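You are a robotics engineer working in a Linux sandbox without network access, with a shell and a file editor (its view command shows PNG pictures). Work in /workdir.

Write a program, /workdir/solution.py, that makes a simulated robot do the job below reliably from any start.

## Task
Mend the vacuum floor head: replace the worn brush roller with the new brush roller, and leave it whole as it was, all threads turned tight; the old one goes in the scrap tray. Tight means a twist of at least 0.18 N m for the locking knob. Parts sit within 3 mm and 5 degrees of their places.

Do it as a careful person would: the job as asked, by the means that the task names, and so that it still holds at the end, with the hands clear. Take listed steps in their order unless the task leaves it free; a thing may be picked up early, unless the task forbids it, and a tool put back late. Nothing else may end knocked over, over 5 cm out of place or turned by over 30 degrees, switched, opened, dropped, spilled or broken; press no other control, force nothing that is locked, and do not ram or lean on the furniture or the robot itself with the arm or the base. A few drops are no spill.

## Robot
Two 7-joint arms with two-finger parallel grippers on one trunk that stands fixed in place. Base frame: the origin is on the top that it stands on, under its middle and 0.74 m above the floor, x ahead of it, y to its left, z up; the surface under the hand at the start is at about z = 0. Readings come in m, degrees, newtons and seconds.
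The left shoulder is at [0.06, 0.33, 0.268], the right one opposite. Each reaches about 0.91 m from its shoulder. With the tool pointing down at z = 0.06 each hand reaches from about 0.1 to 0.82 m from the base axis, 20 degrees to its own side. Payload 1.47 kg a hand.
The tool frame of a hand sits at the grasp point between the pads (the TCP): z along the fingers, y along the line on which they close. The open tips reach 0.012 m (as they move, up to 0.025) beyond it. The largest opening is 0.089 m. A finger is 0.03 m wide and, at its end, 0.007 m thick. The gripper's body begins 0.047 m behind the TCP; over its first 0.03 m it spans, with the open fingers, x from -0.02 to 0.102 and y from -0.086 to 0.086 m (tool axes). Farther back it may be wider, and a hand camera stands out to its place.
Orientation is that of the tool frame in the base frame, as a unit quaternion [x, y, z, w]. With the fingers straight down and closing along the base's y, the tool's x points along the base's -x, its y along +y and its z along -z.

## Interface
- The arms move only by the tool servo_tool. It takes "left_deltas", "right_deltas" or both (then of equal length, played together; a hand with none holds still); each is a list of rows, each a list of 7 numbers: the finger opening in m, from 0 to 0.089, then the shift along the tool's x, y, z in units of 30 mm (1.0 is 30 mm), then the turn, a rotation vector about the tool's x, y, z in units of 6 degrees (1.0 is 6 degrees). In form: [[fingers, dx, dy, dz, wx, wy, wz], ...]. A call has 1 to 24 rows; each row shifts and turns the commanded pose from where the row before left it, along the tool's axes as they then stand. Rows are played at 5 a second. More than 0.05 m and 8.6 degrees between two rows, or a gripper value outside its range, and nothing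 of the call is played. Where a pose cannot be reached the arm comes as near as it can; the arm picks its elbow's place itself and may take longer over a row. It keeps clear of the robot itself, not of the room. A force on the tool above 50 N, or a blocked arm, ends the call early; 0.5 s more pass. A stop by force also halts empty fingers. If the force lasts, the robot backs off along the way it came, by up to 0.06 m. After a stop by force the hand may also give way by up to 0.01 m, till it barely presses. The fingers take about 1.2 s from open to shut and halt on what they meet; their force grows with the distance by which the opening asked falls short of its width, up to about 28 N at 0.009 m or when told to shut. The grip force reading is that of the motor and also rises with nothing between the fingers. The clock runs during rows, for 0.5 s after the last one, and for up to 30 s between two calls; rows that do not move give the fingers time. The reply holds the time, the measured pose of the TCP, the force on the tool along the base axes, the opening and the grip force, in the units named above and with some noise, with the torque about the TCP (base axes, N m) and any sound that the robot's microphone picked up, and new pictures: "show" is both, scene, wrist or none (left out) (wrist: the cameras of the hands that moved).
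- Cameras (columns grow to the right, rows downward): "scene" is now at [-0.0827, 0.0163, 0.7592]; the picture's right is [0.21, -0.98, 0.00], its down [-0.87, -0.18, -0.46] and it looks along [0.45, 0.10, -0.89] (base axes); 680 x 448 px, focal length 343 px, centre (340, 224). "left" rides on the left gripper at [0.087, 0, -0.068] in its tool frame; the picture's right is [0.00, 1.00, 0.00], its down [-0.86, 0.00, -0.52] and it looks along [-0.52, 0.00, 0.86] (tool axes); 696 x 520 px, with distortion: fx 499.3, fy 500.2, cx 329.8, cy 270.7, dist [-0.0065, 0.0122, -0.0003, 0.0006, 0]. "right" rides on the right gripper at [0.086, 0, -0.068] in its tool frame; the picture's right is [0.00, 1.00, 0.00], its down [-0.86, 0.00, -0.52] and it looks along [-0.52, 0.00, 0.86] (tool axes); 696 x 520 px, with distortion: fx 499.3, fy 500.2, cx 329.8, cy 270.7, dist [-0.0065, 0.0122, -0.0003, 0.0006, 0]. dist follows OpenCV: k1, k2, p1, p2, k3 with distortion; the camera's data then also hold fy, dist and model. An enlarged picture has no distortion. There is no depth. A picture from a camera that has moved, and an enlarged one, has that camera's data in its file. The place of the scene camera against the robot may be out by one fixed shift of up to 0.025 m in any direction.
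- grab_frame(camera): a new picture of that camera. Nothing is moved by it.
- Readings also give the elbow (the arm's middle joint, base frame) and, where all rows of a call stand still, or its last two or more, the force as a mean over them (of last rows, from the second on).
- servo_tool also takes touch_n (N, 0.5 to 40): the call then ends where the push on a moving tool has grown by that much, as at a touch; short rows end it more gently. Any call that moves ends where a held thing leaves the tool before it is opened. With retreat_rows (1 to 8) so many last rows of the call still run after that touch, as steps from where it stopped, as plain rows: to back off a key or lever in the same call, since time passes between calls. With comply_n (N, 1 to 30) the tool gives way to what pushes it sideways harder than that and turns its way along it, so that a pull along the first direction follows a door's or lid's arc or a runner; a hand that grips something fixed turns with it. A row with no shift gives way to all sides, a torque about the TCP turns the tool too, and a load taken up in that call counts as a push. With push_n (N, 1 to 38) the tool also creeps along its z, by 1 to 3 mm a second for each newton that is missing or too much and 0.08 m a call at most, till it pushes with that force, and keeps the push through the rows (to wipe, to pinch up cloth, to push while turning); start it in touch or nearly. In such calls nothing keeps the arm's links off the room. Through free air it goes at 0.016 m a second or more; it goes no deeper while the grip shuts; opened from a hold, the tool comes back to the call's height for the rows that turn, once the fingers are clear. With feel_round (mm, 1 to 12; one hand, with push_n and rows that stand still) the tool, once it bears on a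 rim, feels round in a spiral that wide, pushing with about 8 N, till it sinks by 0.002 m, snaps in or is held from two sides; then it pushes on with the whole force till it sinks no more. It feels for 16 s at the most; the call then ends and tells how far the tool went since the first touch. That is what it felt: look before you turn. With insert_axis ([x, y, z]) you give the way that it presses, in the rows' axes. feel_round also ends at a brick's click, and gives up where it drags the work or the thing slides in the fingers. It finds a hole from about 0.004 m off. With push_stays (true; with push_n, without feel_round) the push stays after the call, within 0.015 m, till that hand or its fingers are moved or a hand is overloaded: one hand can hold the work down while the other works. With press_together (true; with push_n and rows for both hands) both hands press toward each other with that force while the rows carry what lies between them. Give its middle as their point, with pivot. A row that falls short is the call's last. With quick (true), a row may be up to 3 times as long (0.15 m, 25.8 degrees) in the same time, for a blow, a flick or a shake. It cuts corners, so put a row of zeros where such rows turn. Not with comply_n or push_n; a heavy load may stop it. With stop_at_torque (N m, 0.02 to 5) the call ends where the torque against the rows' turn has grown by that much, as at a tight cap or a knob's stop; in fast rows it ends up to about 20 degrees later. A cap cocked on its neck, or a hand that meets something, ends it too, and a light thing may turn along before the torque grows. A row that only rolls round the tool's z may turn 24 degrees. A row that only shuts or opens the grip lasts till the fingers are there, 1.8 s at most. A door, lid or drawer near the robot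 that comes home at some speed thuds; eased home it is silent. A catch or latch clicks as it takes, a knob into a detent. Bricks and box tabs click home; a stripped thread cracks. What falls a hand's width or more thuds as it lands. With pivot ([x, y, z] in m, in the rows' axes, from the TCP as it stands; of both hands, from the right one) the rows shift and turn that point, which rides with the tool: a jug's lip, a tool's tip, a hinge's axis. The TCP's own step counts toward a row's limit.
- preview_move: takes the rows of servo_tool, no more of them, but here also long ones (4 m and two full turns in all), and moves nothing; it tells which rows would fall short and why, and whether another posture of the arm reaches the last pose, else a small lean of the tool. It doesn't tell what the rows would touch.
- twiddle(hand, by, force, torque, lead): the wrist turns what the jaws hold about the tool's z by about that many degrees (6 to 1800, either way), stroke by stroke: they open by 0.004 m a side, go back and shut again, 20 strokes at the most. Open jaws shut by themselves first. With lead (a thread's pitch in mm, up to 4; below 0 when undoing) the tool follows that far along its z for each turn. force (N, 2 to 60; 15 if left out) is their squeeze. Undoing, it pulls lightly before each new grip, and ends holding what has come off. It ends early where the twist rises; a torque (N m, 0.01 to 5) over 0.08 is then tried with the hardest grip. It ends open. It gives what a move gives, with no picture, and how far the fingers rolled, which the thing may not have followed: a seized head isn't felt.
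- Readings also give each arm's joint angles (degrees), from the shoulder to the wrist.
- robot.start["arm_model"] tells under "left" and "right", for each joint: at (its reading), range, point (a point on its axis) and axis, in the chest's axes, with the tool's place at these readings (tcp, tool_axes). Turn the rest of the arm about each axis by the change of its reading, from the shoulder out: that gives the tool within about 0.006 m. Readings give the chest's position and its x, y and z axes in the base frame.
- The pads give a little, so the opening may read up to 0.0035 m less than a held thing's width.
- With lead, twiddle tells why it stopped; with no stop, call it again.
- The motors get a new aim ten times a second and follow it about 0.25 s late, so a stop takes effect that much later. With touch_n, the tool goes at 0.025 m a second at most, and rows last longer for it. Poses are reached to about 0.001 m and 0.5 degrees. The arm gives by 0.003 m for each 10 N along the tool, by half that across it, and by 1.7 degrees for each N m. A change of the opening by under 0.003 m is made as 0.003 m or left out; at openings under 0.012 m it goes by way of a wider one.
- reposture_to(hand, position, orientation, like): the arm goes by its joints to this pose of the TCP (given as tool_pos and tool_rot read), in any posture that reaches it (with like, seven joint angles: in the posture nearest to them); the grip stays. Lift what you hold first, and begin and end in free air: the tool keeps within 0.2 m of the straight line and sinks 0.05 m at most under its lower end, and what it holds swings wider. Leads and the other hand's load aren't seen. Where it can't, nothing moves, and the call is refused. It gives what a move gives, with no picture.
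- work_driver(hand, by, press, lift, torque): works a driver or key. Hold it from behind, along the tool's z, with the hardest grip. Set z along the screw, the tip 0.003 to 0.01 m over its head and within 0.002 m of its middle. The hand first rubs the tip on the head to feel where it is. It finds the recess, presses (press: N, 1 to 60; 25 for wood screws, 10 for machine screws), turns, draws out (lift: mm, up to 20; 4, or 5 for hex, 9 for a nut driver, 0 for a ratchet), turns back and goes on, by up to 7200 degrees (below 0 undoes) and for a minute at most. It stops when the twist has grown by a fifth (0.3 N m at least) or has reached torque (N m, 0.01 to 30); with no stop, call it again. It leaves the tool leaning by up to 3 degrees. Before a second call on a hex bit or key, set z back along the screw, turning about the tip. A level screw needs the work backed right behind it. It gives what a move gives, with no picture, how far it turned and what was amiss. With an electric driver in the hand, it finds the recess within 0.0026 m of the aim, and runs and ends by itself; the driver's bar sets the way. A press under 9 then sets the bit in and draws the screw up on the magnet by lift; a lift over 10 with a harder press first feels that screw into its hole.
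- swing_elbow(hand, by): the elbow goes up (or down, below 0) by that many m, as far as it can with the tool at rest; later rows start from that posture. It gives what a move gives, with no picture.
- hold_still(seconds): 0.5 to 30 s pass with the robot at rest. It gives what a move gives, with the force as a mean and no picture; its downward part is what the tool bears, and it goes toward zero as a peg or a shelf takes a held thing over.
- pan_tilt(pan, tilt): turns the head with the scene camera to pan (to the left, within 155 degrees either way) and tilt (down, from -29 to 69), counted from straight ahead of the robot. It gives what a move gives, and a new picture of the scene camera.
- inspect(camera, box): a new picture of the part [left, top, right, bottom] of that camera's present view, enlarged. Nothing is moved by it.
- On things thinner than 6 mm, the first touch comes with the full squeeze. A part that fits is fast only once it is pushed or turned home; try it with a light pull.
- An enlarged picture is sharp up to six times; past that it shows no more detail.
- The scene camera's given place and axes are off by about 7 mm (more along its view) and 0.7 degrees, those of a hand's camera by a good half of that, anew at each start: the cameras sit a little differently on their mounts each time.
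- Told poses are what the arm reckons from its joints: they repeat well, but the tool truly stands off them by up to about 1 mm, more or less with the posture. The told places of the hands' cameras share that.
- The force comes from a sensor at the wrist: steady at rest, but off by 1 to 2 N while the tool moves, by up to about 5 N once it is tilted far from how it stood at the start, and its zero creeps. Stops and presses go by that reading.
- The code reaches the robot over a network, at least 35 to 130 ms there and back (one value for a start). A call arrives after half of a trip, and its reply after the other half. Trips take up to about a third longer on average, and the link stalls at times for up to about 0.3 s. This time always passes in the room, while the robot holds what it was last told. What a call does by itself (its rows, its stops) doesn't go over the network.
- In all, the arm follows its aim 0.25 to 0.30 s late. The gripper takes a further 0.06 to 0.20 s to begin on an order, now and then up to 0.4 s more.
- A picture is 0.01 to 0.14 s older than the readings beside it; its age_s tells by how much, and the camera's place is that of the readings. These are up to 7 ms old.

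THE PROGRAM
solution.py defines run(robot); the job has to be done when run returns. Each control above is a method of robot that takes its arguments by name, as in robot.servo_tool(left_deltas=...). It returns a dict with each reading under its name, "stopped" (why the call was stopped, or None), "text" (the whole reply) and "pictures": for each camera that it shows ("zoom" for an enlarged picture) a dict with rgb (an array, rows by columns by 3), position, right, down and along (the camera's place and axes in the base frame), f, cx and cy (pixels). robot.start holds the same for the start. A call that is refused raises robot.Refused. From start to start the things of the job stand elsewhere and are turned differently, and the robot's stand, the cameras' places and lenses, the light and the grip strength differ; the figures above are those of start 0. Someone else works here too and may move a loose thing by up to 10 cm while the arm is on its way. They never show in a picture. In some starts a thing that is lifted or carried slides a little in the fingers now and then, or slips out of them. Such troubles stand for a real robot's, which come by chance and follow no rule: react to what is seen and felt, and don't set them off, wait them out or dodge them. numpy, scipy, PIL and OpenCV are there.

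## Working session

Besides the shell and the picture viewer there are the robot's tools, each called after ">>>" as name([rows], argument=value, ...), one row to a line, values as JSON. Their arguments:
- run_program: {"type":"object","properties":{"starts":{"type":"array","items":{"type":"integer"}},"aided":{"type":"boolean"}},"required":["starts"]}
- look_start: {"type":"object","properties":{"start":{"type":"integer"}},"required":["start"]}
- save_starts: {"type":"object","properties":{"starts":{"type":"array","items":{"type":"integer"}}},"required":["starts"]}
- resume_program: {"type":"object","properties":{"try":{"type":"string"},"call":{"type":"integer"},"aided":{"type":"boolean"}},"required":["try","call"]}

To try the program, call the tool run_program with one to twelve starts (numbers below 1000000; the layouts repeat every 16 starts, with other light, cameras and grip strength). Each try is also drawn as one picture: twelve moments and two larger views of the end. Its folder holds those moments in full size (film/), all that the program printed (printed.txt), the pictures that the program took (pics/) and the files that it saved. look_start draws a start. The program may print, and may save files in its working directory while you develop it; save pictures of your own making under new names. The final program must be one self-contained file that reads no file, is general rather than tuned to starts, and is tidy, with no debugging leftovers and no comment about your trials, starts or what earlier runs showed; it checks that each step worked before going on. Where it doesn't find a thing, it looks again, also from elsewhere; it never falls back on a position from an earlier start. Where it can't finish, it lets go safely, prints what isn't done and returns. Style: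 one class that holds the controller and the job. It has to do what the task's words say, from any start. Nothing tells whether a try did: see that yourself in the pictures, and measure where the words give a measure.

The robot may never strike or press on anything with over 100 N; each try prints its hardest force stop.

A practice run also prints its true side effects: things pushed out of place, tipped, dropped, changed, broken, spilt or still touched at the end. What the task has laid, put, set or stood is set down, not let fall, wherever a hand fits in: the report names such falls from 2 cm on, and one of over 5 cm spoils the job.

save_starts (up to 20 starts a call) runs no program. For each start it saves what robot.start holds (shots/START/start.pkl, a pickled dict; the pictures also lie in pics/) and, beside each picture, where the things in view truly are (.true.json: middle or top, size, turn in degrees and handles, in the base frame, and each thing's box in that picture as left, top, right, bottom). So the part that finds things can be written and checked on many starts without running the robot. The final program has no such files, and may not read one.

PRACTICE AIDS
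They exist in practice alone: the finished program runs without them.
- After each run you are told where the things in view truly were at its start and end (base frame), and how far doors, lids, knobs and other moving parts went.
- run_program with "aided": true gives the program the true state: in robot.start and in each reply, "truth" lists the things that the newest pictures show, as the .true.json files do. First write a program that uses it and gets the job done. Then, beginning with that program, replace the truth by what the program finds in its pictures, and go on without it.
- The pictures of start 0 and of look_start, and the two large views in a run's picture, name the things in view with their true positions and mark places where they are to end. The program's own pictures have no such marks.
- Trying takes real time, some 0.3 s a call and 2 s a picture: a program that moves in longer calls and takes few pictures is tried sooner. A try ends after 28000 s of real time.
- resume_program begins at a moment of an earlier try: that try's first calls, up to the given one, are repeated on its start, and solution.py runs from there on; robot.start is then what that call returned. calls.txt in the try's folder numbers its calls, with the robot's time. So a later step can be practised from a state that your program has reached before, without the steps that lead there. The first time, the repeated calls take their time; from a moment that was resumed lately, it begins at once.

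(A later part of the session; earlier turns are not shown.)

```bash
cd /workdir; python3 dev/sum.py 034_start76 205 365 | cut -c1-230
```

```text
#205 r n1 (332.2 -3.5 29.4|-15.1 0.3 0.3) e0.1/0 F[0.1 -0.3 0.5] Mz0 g0.0377 J3,7 34.7,-101.8
#206 r n3 (332.5 -2.6 70.1|-15.1 0.3 0.4) e1.1/0.1 F[0.1 0.0 0.7] Mz0 g0.0377 J3,7 39.4,-107.8
> attempt plate take off the plate
> pick plate
#207 r n5 (331.8 -2 170.0|-15.1 0.2 0.4) e1.6/0.2 F[0.2 -0.2 0.2] Mz0.01 g0.0888 J3,7 40.6,-118.7
#208 r n24 (287.4 185.7 188.7|171.7 -0.3 0.3) e2.0/0.5 F[-0.1 -0.3 0.3] Mz0.01 g0.0888 J3,7 30.9,82.6
#209 r repos n0 (287.5 184.3 190.3|171.6 0 0) e0.0/0 F[-0.2 -0.3 0.1] Mz0 g0.0888 J3,7 1.7,75
#210 r n2 L (287.5 184.2 190.0|171.6 0.1 0) e0.1/0.1 F[-0.2 -0.2 0.1] Mz0 g0.0888 J3,7 1.8,75
fit head v1 m0.88 (261.1 188.1 0.0|-7.3 0 0) moved 1.4 err [ 0.6 -0.3 -0. ]
#211 r n4 (248.8 189.6 110.4|172.8 0 0.3) e0.6/0.4 F[-0.2 -0.4 0.4] Mz0 g0.0319 J3,7 3.4,78.4
#212 r n2 L (248.8 189.3 109.9|172.8 0 0.3) e0.5/0.4 F[-0.2 -0.2 0.2] Mz0 g0.0319 J3,7 3.4,78.4
fit head v1 m0.87 (261.1 188.3 0.0|-7.3 0 0) moved 0.2 err [ 0.6 -0.1 -0. ]
> lower
#213 r n1 (248.9 189.5 89.9|172.8 0 0.1) e0.5/0.1 F[-0.1 -0.3 0.4] Mz0 g0.0319 J3,7 3.4,78.6
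#214 r n10 {touch_n: 3} (248.5 189.9 59.9|172.8 0 0.1) e0.8/0.1 F[0.0 -0.2 0.5] Mz0 g0.0319 J3,7 3.3,78.8
short -0.1
#215 r n2 L (248.5 190 60.3|172.8 0 0.1) e0.8/0.1 F[0.1 -0.1 0.4] Mz0 g0.0319 J3,7 3.3,78.8
fit head v1 m0.76 (260.8 188.2 0.0|-7.3 0 0) moved 0.4 err [ 0.3 -0.2 -0. ]
#216 r n1 (248.5 189.9 60.2|172.8 0 0.1) e0.8/0.1 F[0.0 0.0 0.4] Mz0 g0.012 J3,7 3.3,78.8
in_hand (-12.4 0 -60.3|180 0 0.1)
> lift plate
#217 r n5 {touch_n: 4.5} (249.2 189.6 85.0|172.8 0.1 0.1) e0.2/0.2 F[0.1 -0.1 -0.4] Mz0 g0.012 J3,7 3.5,78.7
#218 r n1 (249 189.7 100.7|172.8 0 0.1) e0.7/0.1 F[0.3 -0.1 0.3] Mz0 g0.0115 J3,7 3.6,78.6
> park plate
#219 r n14 (251.8 185.4 99.8|173.6 0 0.1) e287.9/81.4 F[0.0 -0.2 0.3] Mz0 g0 J3,7 3.7,77.4 STOP1 the held thing left the tool; the commanded pose is now the
!! take off the plate: the plate slipped out of the fingers
> let_go
#220 r n1 (251.9 185.3 99.8|173.6 0 0.1) e0.1/0 F[0.2 -0.2 0.5] Mz0 g0.0101 J3,7 3.7,77.4
#221 r n4 (252.1 185.3 169.7|173.6 0 0.1) e0.4/0 F[0.1 0.0 0.4] Mz0 g0.0101 J3,7 4.2,77.1
> seek plate
#222 r n13 (261.5 163.5 285.6|-96.5 19.8 0.1) e0.7/0.2 F[0.0 -0.2 0.4] Mz0.01 g0.0888 J3,7 7.7,-22.4
#223 r n2 L (261.5 163.6 284.7|-96.7 19.7 0) e0.4/0.3 F[0.2 0.0 0.6] Mz0.01 g0.0888 J3,7 7.7,-22.3
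#224 r n8 (327.1 217.3 275.8|-151.8 0 0) e0.5/0.1 F[-0.1 -0.4 0.4] Mz0.01 g0.0888 J3,7 4.4,36.9
#225 r n2 L (326.8 217.3 275.7|-151.6 0 0) e0.6/0 F[0.0 -0.3 0.4] Mz0 g0.0888 J3,7 4.5,36.8
fit plate v2 m0.98 (269.9 186.9 17.5|-7.5 -8.8 0.2) moved 57.6 err [ 1.1 -0.6 0. ]
fit plate v2 m0.94 (269.8 186.9 17.4|-7.5 -8.8 0.2) moved 47.3 err [ 1.2 -0.6 -0. ]
fit plate v2 m0.16 (250.1 137.3 -41.1|-22.9 8.3 3.1) moved 14.4 err [ -5.7 -42.9 -44.9]
fit plate v2 m0.18 (235.2 146.8 -56.1|-24.5 28.5 7.5) moved 36.6 err [ -5.7 -42.1 -48.9]
fit plate v2 m0.99 (269.8 186.9 17.4|-7.5 -8.8 0.2) moved 18.3 err [ 1.2 -0.6 -0. ]
fit plate v2 m0.02 (266.4 159.4 17.8|-7.5 -8.9 0.1) moved 19.2 err [ -2.4 -28. 0.2]
fit plate v2 m0.98 (269.8 186.9 17.4|-7.5 -8.8 0.1) moved 37.2 err [ 1.2 -0.6 -0. ]
fit plate v2 m0.16 (272.8 209.2 17.7|-7.6 -8.8 0.2) moved 21 err [ 4.1 21.8 0.2]
fit plate v2 m0.17 (272.7 209.2 17.4|-7.5 -8.7 0.1) moved 20.7 err [ 4.1 21.8 0.1]
fit plate v2 m0.17 (253.5 184.2 41.9|-7.3 19.8 0.3) moved 10.9 err [ 5. -6.1 45.3]
fit plate v2 m0.98 (269.8 186.9 17.4|-7.5 -8.8 0.1) moved 23 err [ 1.2 -0.6 -0. ]
fit plate v2 m0.99 (269.8 186.9 17.4|-7.5 -8.8 0.2) moved 19.7 err [ 1.2 -0.6 -0. ]
> pick plate
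#226 r n6 (287.9 184 196.2|172.6 8.7 -0.3) e0.4/0.2 F[-0.1 -0.3 0.6] Mz0.01 g0.0888 J3,7 -3.4,80.5
#227 r repos n0 (288.5 184.1 196.0|172.6 8.7 -0.3) e0.0/0 F[-0.1 -0.3 0.2] Mz0.01 g0.0888 J3,7 -13.1,78
#228 r n2 L (288.5 184 196.0|172.6 8.7 -0.3) e0.4/0.2 F[0.1 -0.4 0.3] Mz0.01 g0.0888 J3,7 -13.1,78
fit plate v1 m0.93 (269.2 186.9 17.3|-7.6 -8.8 0.2) moved 0.6 err [ 0.5 -0.5 -0.1]
#229 r n4 (248.7 188.9 125.0|172.5 8.7 -0.2) e0.7/0.1 F[0.0 -0.1 0.2] Mz0 g0.0319 J3,7 -14.1,82.8
#230 r n2 L (248.6 188.9 125.1|172.6 8.6 -0.3) e0.7/0.3 F[0.1 -0.3 0.3] Mz0.01 g0.0319 J3,7 -14.0,82.8
fit plate v1 m0.75 (269.3 186.4 17.4|-7.6 -8.8 0.2) moved 0.5 err [ 0.7 -0.9 -0.1]
> lower
#231 r n1 (248.3 188.5 105.2|172.6 8.6 -0.3) e0.7/0.3 F[0.1 -0.1 0.5] Mz0.01 g0.0319 J3,7 -13.7,83
#232 r n10 {touch_n: 3} (248.1 189.1 73.9|172.6 8.6 -0.2) e1.0/0.3 F[0.1 -0.1 0.4] Mz0.01 g0.0319 J3,7 -13.1,83.3
short -0.9
#233 r n2 L (248.2 189.2 74.3|172.6 8.6 -0.3) e0.6/0.3 F[0.2 0.1 0.3] Mz0.01 g0.0319 J3,7 -13.2,83.3
fit plate v1 m0.67 (271.6 186.6 17.7|-7.5 -8.8 0.2) moved 2.3 err [ 2.9 -0.9 0.3]
fit plate v1 m0.67 (271.6 186.6 17.7|-7.5 -8.8 0.2) moved 2.3 err [ 2.9 -0.9 0.3]
!! take off the plate: the plate has been moved
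> let_go
#234 r n1 (248.2 189.2 74.3|172.6 8.6 -0.3) e0.6/0.3 F[0.1 0.0 0.4] Mz0.01 g0.042 J3,7 -13.2,83.3
#235 r n5 (248.2 189.3 170.2|172.6 8.6 -0.3) e0.2/0 F[0.1 -0.2 0.0] Mz0.01 g0.042 J3,7 -13.1,82.8
> seek plate
#236 r n15 (277.5 167.4 284.9|-72.1 20 0.3) e0.5/0.3 F[-0.1 -0.2 0.2] Mz01 g0.0888 J3,7 -8.4,-55.1
#237 r n2 L (277.5 167.4 285.1|-72.3 20 0.2) e0.5/0.2 F[0.0 -0.1 0.1] Mz01 g0.0888 J3,7 -8.4,-55
#238 r n11 (333.9 220.2 276.2|-152.5 -0.1 0.1) e1.0/0.2 F[0.0 -0.1 0.2] Mz0 g0.0888 J3,7 -18.3,31.2
#239 r n2 L (334.3 220.1 276.1|-152.5 -0.1 0.2) e0.6/0.3 F[0.2 -0.1 0.3] Mz0 g0.0888 J3,7 -18.3,31.1
fit plate v2 m0.24 (258.4 194.3 -35.3|-5.6 -0.5 -2.3) moved 7.9 err [ -5.5 6.3 -45.8]
fit plate v2 m0.95 (269.5 187.1 17.1|-7.5 -8.7 0.1) moved 46.3 err [ 0.9 -0.3 -0.3]
fit plate v2 m0.12 (257.3 161.7 -29.1|-7 -2.5 -0.5) moved 2.4 err [ -7.9 -26.2 -41.2]
fit plate v2 m0.94 (269.5 187.1 17.1|-7.5 -8.7 0.1) moved 54.3 err [ 0.9 -0.3 -0.3]
fit plate v2 m0.08 (225.6 189.7 -25.9|172.6 -10 0) moved 6.5 err [ 58.9 -11. -44.4]
fit plate v2 m0.15 (221.7 193.3 16.3|172.5 -9.9 0.1) moved 45.7 err [54.9 -7.3 -2.1]
fit plate v2 m0.97 (269.5 187.1 17.0|-7.5 -8.7 0.1) moved 17.8 err [ 0.9 -0.3 -0.3]
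fit plate v2 m0.04 (265.8 159.2 16.9|-7.5 -8.6 0.1) moved 18.1 err [ -2.8 -28.2 -0.4]
fit plate v2 m0.95 (269.5 187.1 17.1|-7.5 -8.7 0.1) moved 37.1 err [ 0.9 -0.3 -0.3]
fit plate v2 m0.19 (272.4 209.6 16.9|-7.5 -8.6 0.2) moved 20.1 err [ 3.8 22.2 -0.4]
fit plate v2 m0.15 (272.3 209.4 16.7|-7.5 -8.5 0) moved 19.9 err [ 3.8 22. -0.5]
fit plate v2 m0.98 (269.5 187.1 17.0|-7.5 -8.7 0.1) moved 2.2 err [ 0.9 -0.3 -0.3]
fit plate v2 m0.97 (269.5 187.1 17.0|-7.5 -8.7 0.1) moved 19.2 err [ 0.9 -0.3 -0.3]
> pick plate
#240 r n6 (288 184.2 196.6|172.3 9.1 0.1) e0.6/0.5 F[0.3 -0.2 0.7] Mz0 g0.0888 J3,7 -26.9,75.2
#241 r repos n0 (287.7 184.5 195.9|172.4 8.7 -0.4) e0.0/0 F[0.0 -0.2 0.4] Mz0.01 g0.0888 J3,7 -16.0,77.7
#242 r n2 L (287.7 184.4 195.9|172.4 8.7 -0.4) e0.3/0.2 F[0.0 -0.1 0.6] Mz0 g0.0888 J3,7 -16.1,77.7
fit plate v1 m0.92 (269.2 186.6 17.0|-7.6 -8.7 0.1) moved 0.6 err [ 0.6 -0.8 -0.4]
#243 r n4 (248.7 188.7 124.4|172.4 8.7 -0.2) e0.6/0.1 F[0.1 -0.1 0.4] Mz0 g0.0324 J3,7 -14.0,83.1
#244 r n2 L (248.8 188.5 124.6|172.4 8.7 -0.2) e0.8/0.1 F[0.2 0.1 0.4] Mz01 g0.0324 J3,7 -14.0,83
fit plate v1 m0.69 (269.1 186.5 17.0|-7.5 -8.7 0.1) moved 0.1 err [ 0.5 -0.9 -0.4]
fit plate v1 m0.62 (269.2 186.5 17.0|-7.5 -8.7 0.1) moved 0.1 err [ 0.5 -0.9 -0.4]
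> lower
#245 r n1 (248.1 189 104.1|172.4 8.7 -0.2) e0.5/0.1 F[0.0 -0.2 0.6] Mz0.01 g0.0324 J3,7 -13.6,83.3
#246 r n10 {touch_n: 3} (248.1 189.3 73.5|172.4 8.7 -0.2) e1.0/0.1 F[0.2 0.1 0.2] Mz0.01 g0.0324 J3,7 -13.1,83.6
short -1.0
#247 r n2 L (248 189.1 74.0|172.4 8.7 -0.2) e0.6/0.1 F[0.0 0.0 0.5] Mz0 g0.0324 J3,7 -13.1,83.6
fit plate v1 m0.68 (271.2 186.4 17.3|-7.5 -8.7 0.1) moved 2.1 err [ 2.6 -1. -0.1]
fit plate v1 m0.68 (271.2 186.4 17.3|-7.5 -8.7 0.1) moved 2.1 err [ 2.6 -1. -0.1]
!! take off the plate: the plate has been moved
> let_go
#248 r n1 (248 189.1 74.0|172.4 8.7 -0.2) e0.6/0.1 F[0.2 -0.1 0.4] Mz0.01 g0.0425 J3,7 -13.1,83.6
#249 r n5 (248 189.4 170.0|172.4 8.7 -0.4) e0.3/0.1 F[0.3 0.0 0.3] Mz01 g0.0425 J3,7 -13.0,83
> seek plate
#250 r n15 (277.5 167.6 285.0|-72.1 19.9 0.1) e0.7/0.2 F[0.2 0.0 0.4] Mz0 g0.0883 J3,7 -8.2,-55.2
#251 r n2 L (277.7 167.4 284.9|-72.2 19.9 0) e0.5/0.1 F[0.2 0.0 0.5] Mz0.01 g0.0883 J3,7 -8.2,-55.1
#252 r n11 (335.5 219.8 275.4|-152.5 -0.1 -0.1) e1.2/0.3 F[-0.3 0.0 0.2] Mz0 g0.0883 J3,7 -17.6,31
#253 r n2 L (335.1 220 275.8|-152.3 0.1 -0.2) e0.8/0.2 F[-0.1 -0.1 0.3] Mz0 g0.0883 J3,7 -17.6,30.8
fit plate v2 m0.27 (248.3 196 -56.3|-5.6 10.3 -3.1) moved 30.9 err [ -8. 7.8 -58.7]
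fit plate v2 m0.94 (269.6 186.9 17.0|-7.5 -8.7 0.1) moved 46.3 err [ 1. -0.5 -0.4]
fit plate v2 m0.07 (254.7 158.2 -34.5|-7.4 -0.3 0.1) moved 6.9 err [ -9.1 -29.9 -44.7]
fit plate v2 m0.94 (269.6 186.9 17.0|-7.5 -8.7 0.1) moved 54.2 err [ 1. -0.5 -0.4]
fit plate v2 m0.08 (225.7 189.6 -26.0|172.5 -9.9 0) moved 6.4 err [ 59. -11.1 -44.4]
fit plate v2 m0.15 (221.8 193.2 16.2|172.5 -9.9 0.1) moved 45.6 err [55. -7.5 -2.3]
fit plate v2 m0.95 (269.6 186.9 16.9|-7.5 -8.7 0.1) moved 17.8 err [ 1. -0.5 -0.5]
fit plate v2 m0.02 (265.9 158.7 16.8|-7.5 -8.6 0.1) moved 18 err [ -2.7 -28.7 -0.5]
fit plate v2 m0.94 (269.6 186.9 17.0|-7.5 -8.7 0.1) moved 37 err [ 1. -0.5 -0.4]
fit plate v2 m0.17 (272.5 209.6 16.9|-7.5 -8.7 0.2) moved 20.1 err [ 3.9 22.1 -0.5]
fit plate v2 m0.16 (272.5 209.5 16.7|-7.5 -8.6 0.1) moved 20 err [ 3.9 22.1 -0.5]
fit plate v2 m0.95 (269.6 186.9 17.0|-7.5 -8.7 0.1) moved 1.7 err [ 1. -0.5 -0.4]
fit plate v2 m0.95 (269.6 186.9 17.0|-7.5 -8.7 0.1) moved 19.2 err [ 1. -0.5 -0.5]
> pick plate
#254 r n6 (288.1 184.8 196.7|172.5 8.6 -0.2) e0.7/0.2 F[0.1 -0.1 0.3] Mz0 g0.0883 J3,7 -26.0,74.8
#255 r repos n0 (287.7 184.4 195.6|172.6 8.6 -0.1) e0.0/0 F[0.1 -0.3 0.4] Mz0.01 g0.0883 J3,7 -16.7,77.2
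#256 r n2 L (287.7 184.5 195.8|172.6 8.6 -0.1) e0.4/0.2 F[0.1 -0.2 0.2] Mz0 g0.0883 J3,7 -16.8,77.2
fit plate v1 m0.94 (268.8 186.8 16.8|-7.5 -8.7 0.1) moved 0.9 err [ 0.1 -0.6 -0.6]
#257 r n4 (247.8 189.7 124.1|172.8 8.6 0) e0.4/0.3 F[0.2 -0.2 0.4] Mz0.01 g0.0319 J3,7 -14.6,82.5
#258 r n2 L (248.2 189.6 124.5|172.6 8.5 -0.1) e0.3/0.3 F[0.2 -0.3 0.4] Mz0.01 g0.0319 J3,7 -14.6,82.5
fit plate v1 m0.94 (268.7 186.7 16.8|-7.5 -8.7 0.1) moved 0.1 err [ 0.1 -0.7 -0.6]
> lower
#259 r n1 (248.2 189 104.3|172.6 8.5 -0.1) e0.4/0.3 F[0.1 -0.2 0.2] Mz0 g0.0319 J3,7 -14.3,82.7
#260 r n10 {touch_n: 3} (247.7 189.5 73.6|172.6 8.5 -0.1) e0.8/0.3 F[0.3 -0.2 0.5] Mz0 g0.0319 J3,7 -13.7,82.9
short -0.7
#261 r n2 L (247.8 189.6 74.1|172.6 8.5 -0.1) e0.4/0.3 F[0.1 -0.2 0.4] Mz0 g0.0319 J3,7 -13.7,82.9
fit plate v1 m0.49 (271.3 186.9 17.2|-7.5 -8.7 0.1) moved 2.6 err [ 2.6 -0.5 -0.2]
fit plate v1 m0.47 (271.2 186.1 17.2|-7.5 -8.7 0.1) moved 2.5 err [ 2.5 -1.3 -0.2]
!! take off the plate: the plate has been moved
> let_go
#262 r n1 (247.8 189.5 74.0|172.6 8.5 -0.1) e0.4/0.3 F[0.2 -0.1 0.6] Mz0.01 g0.042 J3,7 -13.7,82.9
#263 r n5 (246.7 189.3 170.4|172.6 8.5 -0.1) e1.2/0 F[0.3 -0.2 0.6] Mz0 g0.042 J3,7 -13.7,82.6
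> seek plate
#264 r n15 (275.5 167 285.0|-72.4 19.9 0.3) e2.1/0.4 F[-0.1 -0.3 0.4] Mz02 g0.0888 J3,7 -9.2,-54.6
#265 r repos n0 (278 166.9 285.1|-72.3 19.9 0.5) e0.0/0 F[0.2 -0.1 0.2] Mz0.01 g0.0888 J3,7 15.2,-54.1
#266 r n2 L (277.6 167.1 285.0|-72.3 19.9 0.5) e0.3/0.5 F[0.2 -0.1 0.2] Mz0 g0.0888 J3,7 15.1,-54.1
#267 r n11 (334.3 220.1 276.2|-152.3 -0.2 -0.1) e0.3/0.3 F[0.1 0.1 0.3] Mz0 g0.0888 J3,7 9.1,38.2
#268 r n2 L (334.1 220.2 276.0|-152.1 -0.2 -0.1) e0.4/0.3 F[0.1 -0.1 0.1] Mz01 g0.0888 J3,7 9.1,38.1
fit plate v2 m0.45 (265.1 195.1 -7.2|-9.7 -3.9 11.4) moved 21.6 err [ -1.8 2.1 -21.2]
fit plate v2 m0.94 (269.6 186.8 17.2|-7.5 -8.8 0.1) moved 46.5 err [ 0.9 -0.6 -0.2]
fit plate v2 m0.13 (258.1 161.6 -27.0|-7 -3.4 -0.6) moved 2.8 err [ -7.6 -26.2 -39.8]
fit plate v2 m0.93 (269.6 186.8 17.2|-7.5 -8.8 0.1) moved 54.3 err [ 0.9 -0.6 -0.2]
fit plate v2 m0.07 (225.7 189.3 -25.8|172.6 -10 -0.1) moved 6.2 err [ 58.9 -11.4 -44.4]
fit plate v2 m0.15 (221.7 193.1 16.4|172.5 -9.9 0) moved 45.7 err [55. -7.6 -2.1]
fit plate v2 m0.96 (269.6 186.8 17.1|-7.5 -8.7 0.1) moved 17.9 err [ 0.9 -0.6 -0.3]
fit plate v2 m0.03 (266 159.6 17.1|-7.5 -8.7 0.1) moved 18.4 err [ -2.7 -27.8 -0.3]
fit plate v2 m0.94 (269.6 186.8 17.2|-7.5 -8.8 0.1) moved 36.9 err [ 0.9 -0.6 -0.2]
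fit plate v2 m0.20 (272.5 209.4 17.1|-7.5 -8.7 0.2) moved 20.3 err [ 3.8 21.9 -0.3]
fit plate v2 m0.18 (272.4 209.4 16.9|-7.5 -8.5 0.1) moved 20.1 err [ 3.9 22. -0.4]
fit plate v2 m0.96 (269.6 186.8 17.1|-7.5 -8.7 0.1) moved 1.7 err [ 0.9 -0.6 -0.3]
fit plate v2 m0.96 (269.6 186.8 17.1|-7.5 -8.7 0.1) moved 19.3 err [ 0.9 -0.6 -0.3]
> pick plate
#269 r n6 (287.2 184 196.4|172.7 8.7 -0.2) e0.9/0.2 F[0.1 -0.3 0.3] Mz0 g0.0888 J3,7 4.3,82.2
#270 r repos n0 (287.8 184.3 195.9|172.4 8.5 -0.2) e0.0/0 F[0.1 -0.2 0.3] Mz0 g0.0888 J3,7 -15.9,77.5
#271 r n2 L (287.8 184.2 195.7|172.4 8.6 -0.2) e0.4/0.2 F[0.1 -0.4 0.2] Mz0.01 g0.0888 J3,7 -15.8,77.6
fit plate v1 m0.94 (269.3 186.9 17.1|-7.5 -8.7 0.1) moved 0.3 err [ 0.6 -0.5 -0.3]
#272 r n4 (248.2 189.9 124.0|172.4 8.5 -0.1) e0.8/0.2 F[0.2 -0.1 0.3] Mz0 g0.0319 J3,7 -13.6,83
#273 r n2 L (248.6 189.7 124.1|172.4 8.5 -0.1) e0.5/0.2 F[0.3 -0.1 0.3] Mz0 g0.0319 J3,7 -13.6,83
fit plate v1 m0.66 (269.2 186.8 17.1|-7.5 -8.7 0.1) moved 0.1 err [ 0.5 -0.6 -0.3]
fit plate v1 m0.62 (269.2 186.8 17.1|-7.5 -8.7 0.1) moved 0.1 err [ 0.6 -0.6 -0.3]
> lower
#274 r n1 (248 189.3 104.3|172.4 8.5 -0.1) e0.5/0.2 F[0.1 -0.1 0.2] Mz0 g0.0319 J3,7 -13.3,83.2
#275 r n10 {touch_n: 3} (248.2 189.7 73.3|172.4 8.5 -0.1) e1.3/0.2 F[0.2 -0.2 0.6] Mz0 g0.0319 J3,7 -12.8,83.5
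short -1.3
#276 r n2 L (248.2 189.6 73.5|172.4 8.5 -0.1) e1.1/0.2 F[0.2 -0.3 0.4] Mz0.01 g0.0319 J3,7 -12.8,83.5
fit plate v1 m0.67 (271 186.5 17.4|-7.5 -8.7 0.1) moved 1.9 err [ 2.4 -0.9 -0. ]
fit plate v1 m0.67 (271 186.5 17.4|-7.5 -8.7 0.1) moved 1.9 err [ 2.4 -0.9 -0. ]
!! take off the plate: the plate has been moved
> let_go
#277 r n1 (248.2 189.6 73.5|172.4 8.5 -0.1) e1.1/0.2 F[0.2 -0.4 0.6] Mz0.01 g0.042 J3,7 -12.8,83.5
#278 r n5 (247.8 189.3 170.2|172.4 8.5 -0.1) e0.5/0 F[0.0 -0.6 0.1] Mz0 g0.042 J3,7 -12.7,83
> seek plate
#279 r n15 (277 167.3 285.8|-71.8 19.9 0.2) e0.9/0.4 F[0.1 -0.3 0.3] Mz01 g0.0888 J3,7 -8.2,-55.3
#280 r n2 L (276.5 167.1 285.7|-72 19.8 0.2) e1.0/0.3 F[0.0 -0.4 0.1] Mz01 g0.0888 J3,7 -8.1,-55.1
#281 r n11 (333.4 219.1 275.6|-152.2 0 0.1) e1.1/0.1 F[0.2 -0.3 -0.1] Mz01 g0.0888 J3,7 -17.2,31.1
#282 r n2 L (333 219.3 276.2|-152 0.1 0.1) e1.3/0.3 F[0.2 -0.1 0.3] Mz01 g0.0888 J3,7 -17.2,31.1
fit plate v2 m0.24 (259.9 193.7 -32.4|-5.8 -1.6 -2) moved 4.7 err [ -4.8 5.7 -43.7]
fit plate v2 m0.96 (269.5 186.9 17.0|-7.5 -8.7 0.1) moved 46.3 err [ 0.8 -0.5 -0.4]
fit plate v2 m0.12 (257.8 161.8 -28.3|-6.8 -2.9 -0.8) moved 2.6 err [ -7.7 -26. -40.7]
fit plate v2 m0.96 (269.5 186.9 17.0|-7.5 -8.7 0.1) moved 54.1 err [ 0.8 -0.5 -0.4]
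fit plate v2 m0.08 (226.1 189.7 -26.1|172.6 -9.4 -0.2) moved 6.3 err [ 59. -11.1 -44.1]
fit plate v2 m0.15 (221.6 193.2 16.3|172.5 -10.1 0) moved 45.7 err [54.9 -7.5 -2.3]
fit plate v2 m0.96 (269.5 186.9 17.0|-7.5 -8.7 0.1) moved 17.8 err [ 0.8 -0.5 -0.4]
fit plate v2 m0.02 (265.8 159.6 16.8|-7.5 -8.6 0.2) moved 18.2 err [ -2.8 -27.9 -0.5]
fit plate v2 m0.96 (269.5 186.9 17.0|-7.5 -8.7 0.1) moved 36.9 err [ 0.8 -0.5 -0.4]
fit plate v2 m0.20 (272.4 209.5 16.8|-7.5 -8.6 0.2) moved 20 err [ 3.8 22. -0.4]
fit plate v2 m0.19 (272.3 209.5 16.7|-7.5 -8.5 0.2) moved 19.9 err [ 3.8 22. -0.5]
fit plate v2 m0.96 (269.5 186.9 17.0|-7.5 -8.7 0.1) moved 1.6 err [ 0.8 -0.5 -0.4]
fit plate v2 m0.96 (269.5 186.9 17.0|-7.5 -8.7 0.1) moved 19.1 err [ 0.8 -0.5 -0.4]
> pick plate
#283 r n6 (287.3 184.4 196.1|172.8 9.1 0) e0.6/0.5 F[0.1 -0.3 0.5] Mz0.01 g0.0888 J3,7 -26.1,75.1
#284 r repos n0 (287.9 184.7 196.3|172.8 9.1 0) e0.0/0 F[0.2 -0.1 0.3] Mz0.01 g0.0888 J3,7 -17.1,77.4
#285 r n2 L (287.8 184.7 196.0|172.8 9.1 0) e0.4/0.5 F[0.1 0.0 0.4] Mz0 g0.0888 J3,7 -17.1,77.3
fit plate v1 m0.89 (269.4 186.7 17.0|-7.5 -8.7 0.1) moved 0.2 err [ 0.8 -0.6 -0.4]
#286 r n4 (248.6 189.4 124.3|172.6 8.9 0) e0.2/0.3 F[0.0 -0.4 0.5] Mz0.02 g0.0319 J3,7 -15.0,82.7
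#287 r n2 L (248.6 189.2 124.1|172.6 8.8 -0.1) e0.4/0.2 F[-0.1 -0.2 0.6] Mz0.01 g0.0319 J3,7 -15.0,82.7
fit plate v1 m0.68 (269.3 186.8 17.0|-7.6 -8.7 0.1) moved 0.1 err [ 0.7 -0.6 -0.4]
fit plate v1 m0.66 (269.3 186.8 17.0|-7.6 -8.7 0.1) moved 0.1 err [ 0.7 -0.6 -0.4]
> lower
#288 r n1 (249.1 189.9 105.2|172.5 8.8 -0.1) e1.0/0.2 F[0.1 -0.3 0.5] Mz0 g0.0319 J3,7 -14.6,82.8
#289 r n10 {touch_n: 3} (248.3 189.3 73.8|172.6 8.9 0) e0.7/0.3 F[0.0 0.0 0.2] Mz01 g0.0319 J3,7 -14.0,83.1
short -0.7
#290 r n2 L (248.4 189.4 74.2|172.6 8.8 -0.1) e0.3/0.3 F[0.1 -0.1 0.5] Mz0 g0.0319 J3,7 -14.0,83.1
fit plate v1 m0.67 (271.2 186.4 17.3|-7.5 -8.7 0.1) moved 1.9 err [ 2.6 -1.1 -0.1]
fit plate v1 m0.67 (271.2 186.4 17.3|-7.5 -8.7 0.1) moved 1.9 err [ 2.6 -1.1 -0.1]
#291 r n1 (248.3 189.4 74.1|172.6 8.8 -0.1) e0.5/0.3 F[-0.2 -0.3 0.5] Mz0.01 g0.012 J3,7 -14.0,83.1
in_hand (-14 0 -59.8|-180 0.2 0)
> lift plate
#292 r n5 {touch_n: 4.5} (248 189.1 98.2|172.6 8.8 -0.1) e1.4/0.3 F[-0.2 0.0 -0.5] Mz02 g0.012 J3,7 -14.2,83.1
#293 r n1 (248.4 189 99.0|172.6 8.8 -0.1) e1.1/0.3 F[-0.2 0.0 -0.5] Mz0 g0.012 J3,7 -14.2,83.1
> park plate
#294 r n14 (311.9 -98.1 99.2|-105.4 0.2 0) e1.0/0.4 F[0.0 0.0 -0.5] Mz01 g0.012 J3,7 -19.4,-27.2
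#295 r n2 L (311.9 -98.1 98.9|-105 0.2 0) e1.3/0 F[0.0 0.0 -0.3] Mz01 g0.012 J3,7 -19.5,-27.7
> track_held
fit plate v1 m0.74 (315.2 -85.9 39.9|75 1 0) moved 1.6 err [0.5 1.3 0.7]
in_hand (-14 0 -59.8|-180 0.2 0)
> lower
#296 r n2 (312.1 -97.5 71.3|-105 0.2 0) e0.5/0 F[0.0 -0.2 -0.7] Mz0 g0.012 J3,7 -19.9,-29.3
#297 r n16 {touch_n: 3} (312.5 -97.8 31.3|-104.8 0.2 0) e7.6/0.2 F[0.1 -0.1 -0.2] Mz0 g0.012 J3,7 -19.5,-33.3 STOP15 the force on the tool changed by as much as was asked
short -0.4
> release
#298 r n1 (312.4 -97.9 31.3|-105 0.2 0) e0.1/0.2 F[0.0 0.0 -0.1] Mz0 g0.0319 J3,7 -19.5,-33.3
#299 r n3 (312 -97.9 71.5|-105 0.2 0) e0.5/0.2 F[0.0 -0.3 -0.1] Mz01 g0.0319 J3,7 -19.0,-29.3
> attempt worn R put the worn roller in the tray
#300 r n4 (312.2 -98.4 170.7|-105 0.1 -0.2) e1.0/0.2 F[-0.1 0.1 0.2] Mz0 g0.0888 J3,7 -15.9,-27
#301 r n24 (273 -300 349.2|-73.3 14.7 0.2) e139.3/55.9 F[0.0 0.0 0.1] Mz0 g0.0888 J3,7 -30.4,-72.9 STOP17 the arm was blocked (forearm on something outside); the co
!! put the worn roller in the tray: STOP17 the arm was blocked (forearm on something outside); the commanded pose is now the measured one
> let_go
#302 r n1 (273 -300 349.2|-73.3 14.7 0.2) e0.0/0 F[0.2 -0.1 0.3] Mz0 g0.0888 J3,7 -30.4,-72.9
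#303 r n1 (273 -300 349.2|-73.3 14.7 0.2) e0.0/0 F[0.0 -0.1 0.2] Mz01 g0.0888 J3,7 -30.4,-72.9
#304 r n24 (273.5 -322.5 354.6|-75.8 14.5 0.5) e236.4/69.7 F[-0.1 -0.1 0.2] Mz01 g0.0888 J3,7 -30.0,-76.3 STOP3 the arm was blocked; the commanded pose is now the measure
!! put the worn roller in the tray: STOP3 the arm was blocked; the commanded pose is now the measured one
> let_go
#305 r n1 (273.5 -322.4 354.6|-75.8 14.5 0.5) e0.1/0 F[0.1 -0.2 0.2] Mz0 g0.0888 J3,7 -30.0,-76.2
#306 r n1 (273.5 -322.4 354.6|-75.8 14.5 0.5) e0.0/0 F[-0.1 0.1 0.2] Mz01 g0.0888 J3,7 -30.0,-76.2
#307 r n24 (340.9 -430 361.8|-84.7 14.7 0.1) e86.0/93.9 F[-0.1 -0.2 0.2] Mz01 g0.0888 J3,7 -44.9,-85.7 STOP8 the arm was blocked (forearm on something outside); the com
!! put the worn roller in the tray: STOP8 the arm was blocked (forearm on something outside); the commanded pose is now the measured one
> let_go
#308 r n1 (340.8 -430 361.7|-84.7 14.7 0.1) e0.1/0 F[0.0 -0.2 0.1] Mz0 g0.0888 J3,7 -44.9,-85.7
#309 r n1 (340.8 -430 361.8|-84.7 14.7 0.1) e0.1/0 F[-0.2 -0.1 0.0] Mz01 g0.0888 J3,7 -44.9,-85.7
#310 r n24 (455.9 -178.8 404.8|-159.2 18.6 0) e1.1/0.1 F[0.2 0.0 0.2] Mz0 g0.0888 J3,7 -10.3,4.9
#311 r n14 (389.5 -469.4 419.8|179.9 20.2 -0.1) e0.8/0.2 F[0.0 -0.2 0.3] Mz0.01 g0.0888 J3,7 -27.5,-6
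#312 r repos n0 (390 -470.3 419.5|180 20 0) e0.0/0 F[0.3 -0.5 0.1] Mz0.02 g0.0888 J3,7 -0.2,-30
> pick worn R
#313 l n24 (172.1 87.9 190.1|82.9 -0.1 0.2) e0.8/0.3 F[-0.1 0.4 0.5] Mz0 g0.0888 J3,7 37.7,-59.4
#314 l repos n0 (172.6 88.8 190.2|82.6 0 0.2) e0.0/0 F[0.1 0.3 0.7] Mz0.02 g0.0888 J3,7 0.9,-33.1
#315 l n2 L (172.5 88.7 190.3|82.6 -0.1 -0.1) e0.3/0.2 F[-0.3 0.6 0.4] Mz0.03 g0.0888 J3,7 1.2,-33
fit head v1 m0.86 (260.5 189.2 0.0|-7.2 0 0) moved 1 err [ 0. 0.8 -0. ]
#316 l n5 (177 130 92.7|82.6 -0.2 0) e0.9/0.2 F[-0.3 0.4 0.5] Mz0 g0.0439 J3,7 -1.3,-36.7
#317 l n2 L (177 129.8 92.7|82.6 -0.2 -0.1) e0.7/0.3 F[-0.5 0.3 0.1] Mz0 g0.0439 J3,7 -1.3,-36.6
fit head v1 m0.73 (260.4 188.5 0.0|-7.4 0 0) moved 0.7 err [-0.1 0.2 -0. ]
> lower
#318 l n1 (177.2 129.2 75.3|82.6 -0.2 0) e0.5/0.2 F[-0.4 0.3 0.4] Mz0.01 g0.0439 J3,7 -1.2,-36.6
#319 l n10 {touch_n: 3} (177.1 128.9 45.8|82.6 -0.2 -0.1) e0.3/0.3 F[-0.1 0.2 0.5] Mz0.02 g0.0439 J3,7 -1.2,-36.6
short 0.3
#320 l n2 L (177.1 128.8 45.9|82.6 -0.2 -0.1) e0.4/0.3 F[-0.3 0.4 0.9] Mz0.02 g0.0439 J3,7 -1.2,-36.6
fit head v1 m0.51 (259.9 188.9 0.0|-7.1 0 0) moved 0.7 err [-0.6 0.5 -0. ]
fit head v1 m0.51 (259.9 189 0.0|-7.1 0 0) moved 0.7 err [-0.6 0.5 -0. ]
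#321 l n1 (177.1 128.8 45.9|82.6 -0.2 -0.1) e0.4/0.3 F[-0.3 0.6 0.3] Mz0.01 g0.0365 J3,7 -1.2,-36.6
in_hand (69.8 0 -20.2|0 0.2 0.1)
> lift worn R
#322 l n5 {touch_n: 4.5} (177.1 128.8 70.2|82.6 0 -0.2) e0.3/0.2 F[-0.6 0.7 -1.0] Mz0 g0.0365 J3,7 -1.2,-36.8
#323 l n2 (177.1 128.7 99.9|82.6 0 0) e0.1/0 F[-0.4 0.6 -1.0] Mz0 g0.0365 J3,7 -1.0,-36.8
> hover worn R tray
#324 l n12 (434.6 9.8 119.9|89.6 0 0) e1.2/0.4 F[-0.4 0.7 -1.1] Mz0 g0.0365 J3,7 -9.8,-51.8
#325 l n2 L (434.6 9.3 120.1|90.2 -0.3 0) e0.8/0.3 F[-0.3 0.5 -1.0] Mz0 g0.0365 J3,7 -9.9,-51.1
> track_held
fit worn R v1 m0.92 (434 78.8 100.5|90.2 0.1 0.1) moved 0.7 err [-0. -0.2 0.5]
in_hand (69.8 0 -20.2|0 0.2 0.1)
fit tray v1 m0.98 (429.4 115.8 0.0|89.8 0 0) moved 6.4 err [-0.6 0.8 -0. ]
#326 l n2 (428.2 45.6 110.4|90.2 -0.2 0) e1.1/0.4 F[-0.6 0.2 -0.9] Mz0 g0.0365 J3,7 -10.7,-53.7
> lower
#327 l n2 (429.3 45.8 73.3|90.2 -0.2 0) e1.4/0.4 F[-0.3 0.7 -0.9] Mz0.01 g0.0365 J3,7 -13.1,-55.5
#328 l n11 {touch_n: 3} (429.4 45.9 42.3|90.2 -0.2 0) e3.4/0.4 F[-0.5 0.8 0.9] Mz0.01 g0.0365 J3,7 -11.9,-56.7 STOP11 the force on the tool changed by as much as was aske
short 0.4
> release
#329 l n1 (429.3 46 42.2|89.6 -0.3 0) e0.2/0.6 F[-0.1 0.5 0.6] Mz0.01 g0.0444 J3,7 -11.8,-57.1
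#330 l n3 (429 46.4 82.4|89.6 -0.2 -0.1) e0.6/0.6 F[-0.2 0.4 0.3] Mz0 g0.0444 J3,7 -12.3,-55.4
> confirm worn R tray
#331 l n5 (428.3 6 189.9|89.7 -0.2 -0.1) e1.2/0.5 F[-0.1 0.3 0.3] Mz0 g0.0888 J3,7 -10.2,-49.8
#332 l n2 L (428.4 6.1 189.5|89.7 -0.2 -0.1) e1.2/0.5 F[-0.3 0.6 0.3] Mz0.01 g0.0888 J3,7 -10.3,-49.8
fit tray v1 m0.99 (429.4 116.6 0.0|89.9 0 0) moved 0.8 err [-0.6 1.6 -0. ]
fit worn R v1 m0.89 (431.5 116.1 22.0|90.4 0 0) moved 2.1 err [-0.5 0.1 -0. ]
> attempt new R lay the new roller in its seats
> pick new R
#333 l n24 (365.9 521.2 189.7|163.9 -1.1 -0.1) e2.6/0.5 F[-0.6 0.5 0.3] Mz0.01 g0.0888 J3,7 -39.6,-32.9
#334 l n6 (485.9 559.1 189.5|-166.8 -1.4 -0.2) e2.7/0.2 F[-0.3 0.6 0.8] Mz0 g0.0888 J3,7 -43.1,-19.2
#335 l repos n0 (483.4 558.6 189.8|-166.8 -1.6 0.2) e0.0/0 F[0.0 0.4 0.2] Mz0.01 g0.0888 J3,7 -0.5,-14.9
#336 l n2 L (483.5 558.6 189.6|-166.8 -1.6 0.2) e0.4/0.2 F[0.3 0.7 0.4] Mz0.01 g0.0888 J3,7 -0.6,-14.9
fit new R v1 m0.99 (416.3 540.8 23.2|12.8 1.5 0) moved 4.5 err [ 0.3 -0.2 2.2]
#337 l n5 (459.9 551.4 88.1|-167.3 -1.5 0.1) e0.9/0.1 F[0.0 0.7 0.4] Mz0.01 g0.0437 J3,7 -1.2,-16
#338 l n2 L (460.1 551.3 88.6|-167.3 -1.4 0.1) e0.6/0.1 F[-0.2 0.7 0.6] Mz0.01 g0.0437 J3,7 -1.2,-16
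fit new R v1 m0.99 (415.9 540.8 22.8|12.8 2.1 0) moved 0.5 err [-0.1 -0.2 1.8]
> lower
#339 l n1 (459.7 551.1 67.4|-167.3 -2 0.2) e0.7/0.3 F[-0.1 0.6 0.5] Mz0.02 g0.0437 J3,7 -1.2,-16
#340 l n10 {touch_n: 3} (459.7 551.2 38.1|-167.3 -2 0.2) e0.8/0.3 F[0.0 0.9 0.6] Mz0.01 g0.0437 J3,7 -1.3,-16.1
short 0.4
#341 l n2 L (459.6 551.2 38.1|-167.3 -1.9 0.1) e0.9/0.3 F[0.1 0.7 0.8] Mz0.02 g0.0437 J3,7 -1.3,-16.1
fit new R v1 m0.99 (415.8 540.6 21.7|12.8 1.9 0) moved 1.1 err [-0.2 -0.4 0.7]
#342 l n1 (459.7 551.2 38.2|-167.3 -1.9 0.1) e0.9/0.3 F[-0.3 0.5 3.5] Mz0.04 g0.036 J3,7 -1.3,-16.2
in_hand (44.5 0 -17.8|0 0 -0.1)
> lift new R
#343 l n5 {touch_n: 4.5} (460 550.9 63.2|-167.3 -1.9 0.1) e0.6/0.3 F[-0.1 0.7 -0.6] Mz0.01 g0.036 J3,7 -1.4,-16.1
#344 l n2 (459.2 550.6 99.8|-167.3 -1.9 0.1) e1.1/0.3 F[-0.4 0.9 -0.7] Mz0.01 g0.036 J3,7 -1.5,-16
> hover new R head
#345 l n24 (216.9 141.3 119.1|94.1 -0.1 0.6) e1.0/0.4 F[-0.2 0.8 -0.6] Mz0.01 g0.036 J3,7 21.1,-49.4
#346 l n3 (174.4 114.3 120.8|83 0.1 0.2) e1.1/0.2 F[-0.2 0.4 -0.7] Mz0 g0.036 J3,7 24.4,-50.8
#347 l n2 L (174.5 114.3 120.4|83.1 0.1 0.2) e0.7/0.2 F[-0.3 0.8 -0.8] Mz0 g0.036 J3,7 24.5,-50.8
> track_held
fit new R v1 m1.00 (179.3 158.1 102.7|83.1 0 0.1) moved 0.7 err [-0.7 0.1 0.7]
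in_hand (44.5 0 -17.8|0 0 -0.1)
fit head v1 m0.84 (260.2 188.6 0.0|-7.1 0 0) moved 0.4 err [-0.3 0.2 -0. ]
#348 l n2 (178.9 153.3 109.7|83.1 0.1 0.2) e1.5/0.3 F[-0.6 0.8 -0.8] Mz0.02 g0.036 J3,7 20.1,-55
> lower
#349 l n2 (179.9 154.2 72.5|83.1 0.1 0.2) e0.6/0.3 F[0.1 0.9 -0.7] Mz0.01 g0.036 J3,7 21.9,-55.3
#350 l n9 {touch_n: 3} (179.4 153.4 63.9|83.1 0.1 0.2) e16.6/0.3 F[0.1 1.1 -1.0] Mz0.01 g0.036 J3,7 22.4,-55.3 STOP6 the force on the tool changed by as much as was asked
short 16.5
> lower
#351 l n1 (180.8 155.7 71.9|82.6 -0.1 -0.2) e0.9/0.5 F[-0.2 1.2 -1.0] Mz01 g0.036 J3,7 22.0,-55.5
#352 l n9 {touch_n: 3} (180.9 155.3 62.7|82.5 -0.2 -0.1) e15.4/0.5 F[-0.2 0.7 -1.1] Mz0.01 g0.036 J3,7 22.5,-55.5 STOP6 the force on the tool changed by as much as was as
short 15.3
> lower
#353 l n1 (179.2 152.7 72.5|83.1 0.1 0.2) e1.0/0.3 F[-0.1 0.8 -0.9] Mz0.01 g0.036 J3,7 21.8,-55.1
#354 l n9 {touch_n: 3} (179.8 152.1 63.7|83.1 0.1 0.2) e16.3/0.3 F[-0.4 0.8 -0.8] Mz0.01 g0.036 J3,7 22.2,-55.1 STOP5 the force on the tool changed by as much as was aske
short 16.3
> lower
#355 l n1 (180 157.1 71.7|83.1 0.2 0.3) e1.2/0.3 F[-0.1 0.8 -0.9] Mz0.01 g0.036 J3,7 21.2,-55.6
#356 l n9 {touch_n: 3} (179.8 157 68.3|83 0.1 0.2) e21.0/0.2 F[-0.4 0.5 -0.6] Mz0.01 g0.036 J3,7 21.4,-55.6 STOP3 the force on the tool changed by as much as was asked; t
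short 20.9
> lower
#357 l n1 (179.9 150.9 72.3|82.5 -0.1 -0.1) e0.3/0.5 F[-0.2 1.0 -0.8] Mz0.01 g0.036 J3,7 22.1,-54.8
#358 l n9 {touch_n: 3} (180.9 151.3 62.5|82.6 0 -0.2) e15.2/0.4 F[-0.1 0.9 -0.3] Mz0.01 g0.036 J3,7 22.4,-55.1 STOP6 the force on the tool changed by as much as was asked
short 15.1
!! lay the new roller in its seats: the roller doesnt go into its seats
> let_go
> park new R
#359 l n2 (180.7 151.2 99.8|82.6 -0.1 -0.1) e0.3/0.1 F[-0.3 0.7 -1.0] Mz0 g0.036 J3,7 20.2,-54.6
#360 l n12 (338.1 342.2 99.1|150 -0.2 0.3) e1.1/0.2 F[-0.1 0.4 -0.8] Mz0.01 g0.036 J3,7 4.7,-35
#361 l n2 L (337.8 341.8 99.0|149.9 -0.2 0.2) e1.3/0.2 F[-0.3 0.7 -0.5] Mz0.01 g0.036 J3,7 4.8,-35
> track_held
fit new R v1 m1.00 (298.8 363.8 80.2|149.9 1 0) moved 1.2 err [-0.2 -0.2 0.2]
in_hand (44.5 0 -17.8|0 0 -0.1)
> lower
#362 l n1 (337.6 341.5 74.9|149.7 -0.2 0.2) e1.4/0.3 F[-0.4 0.7 -0.9] Mz0 g0.036 J3,7 5.0,-34.9
#363 l n16 {touch_n: 3} (338.1 341.3 38.0|149.9 -0.2 0.3) e10.2/0.3 F[-0.2 0.7 -0.9] Mz0.01 g0.036 J3,7 5.2,-34.5 STOP14 the force on the tool changed by as much as was a
short 2.1
> release
#364 l n1 (338 341.3 38.0|149.9 -0.2 0.3) e0.1/0 F[-0.3 0.8 0.6] Mz0.01 g0.0439 J3,7 5.2,-34.5
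#365 l n3 (337.6 341.5 78.4|149.9 -0.1 0.3) e0.7/0.1 F[0.2 0.9 1.0] Mz0.01 g0.0439 J3,7 4.6,-34.8
```

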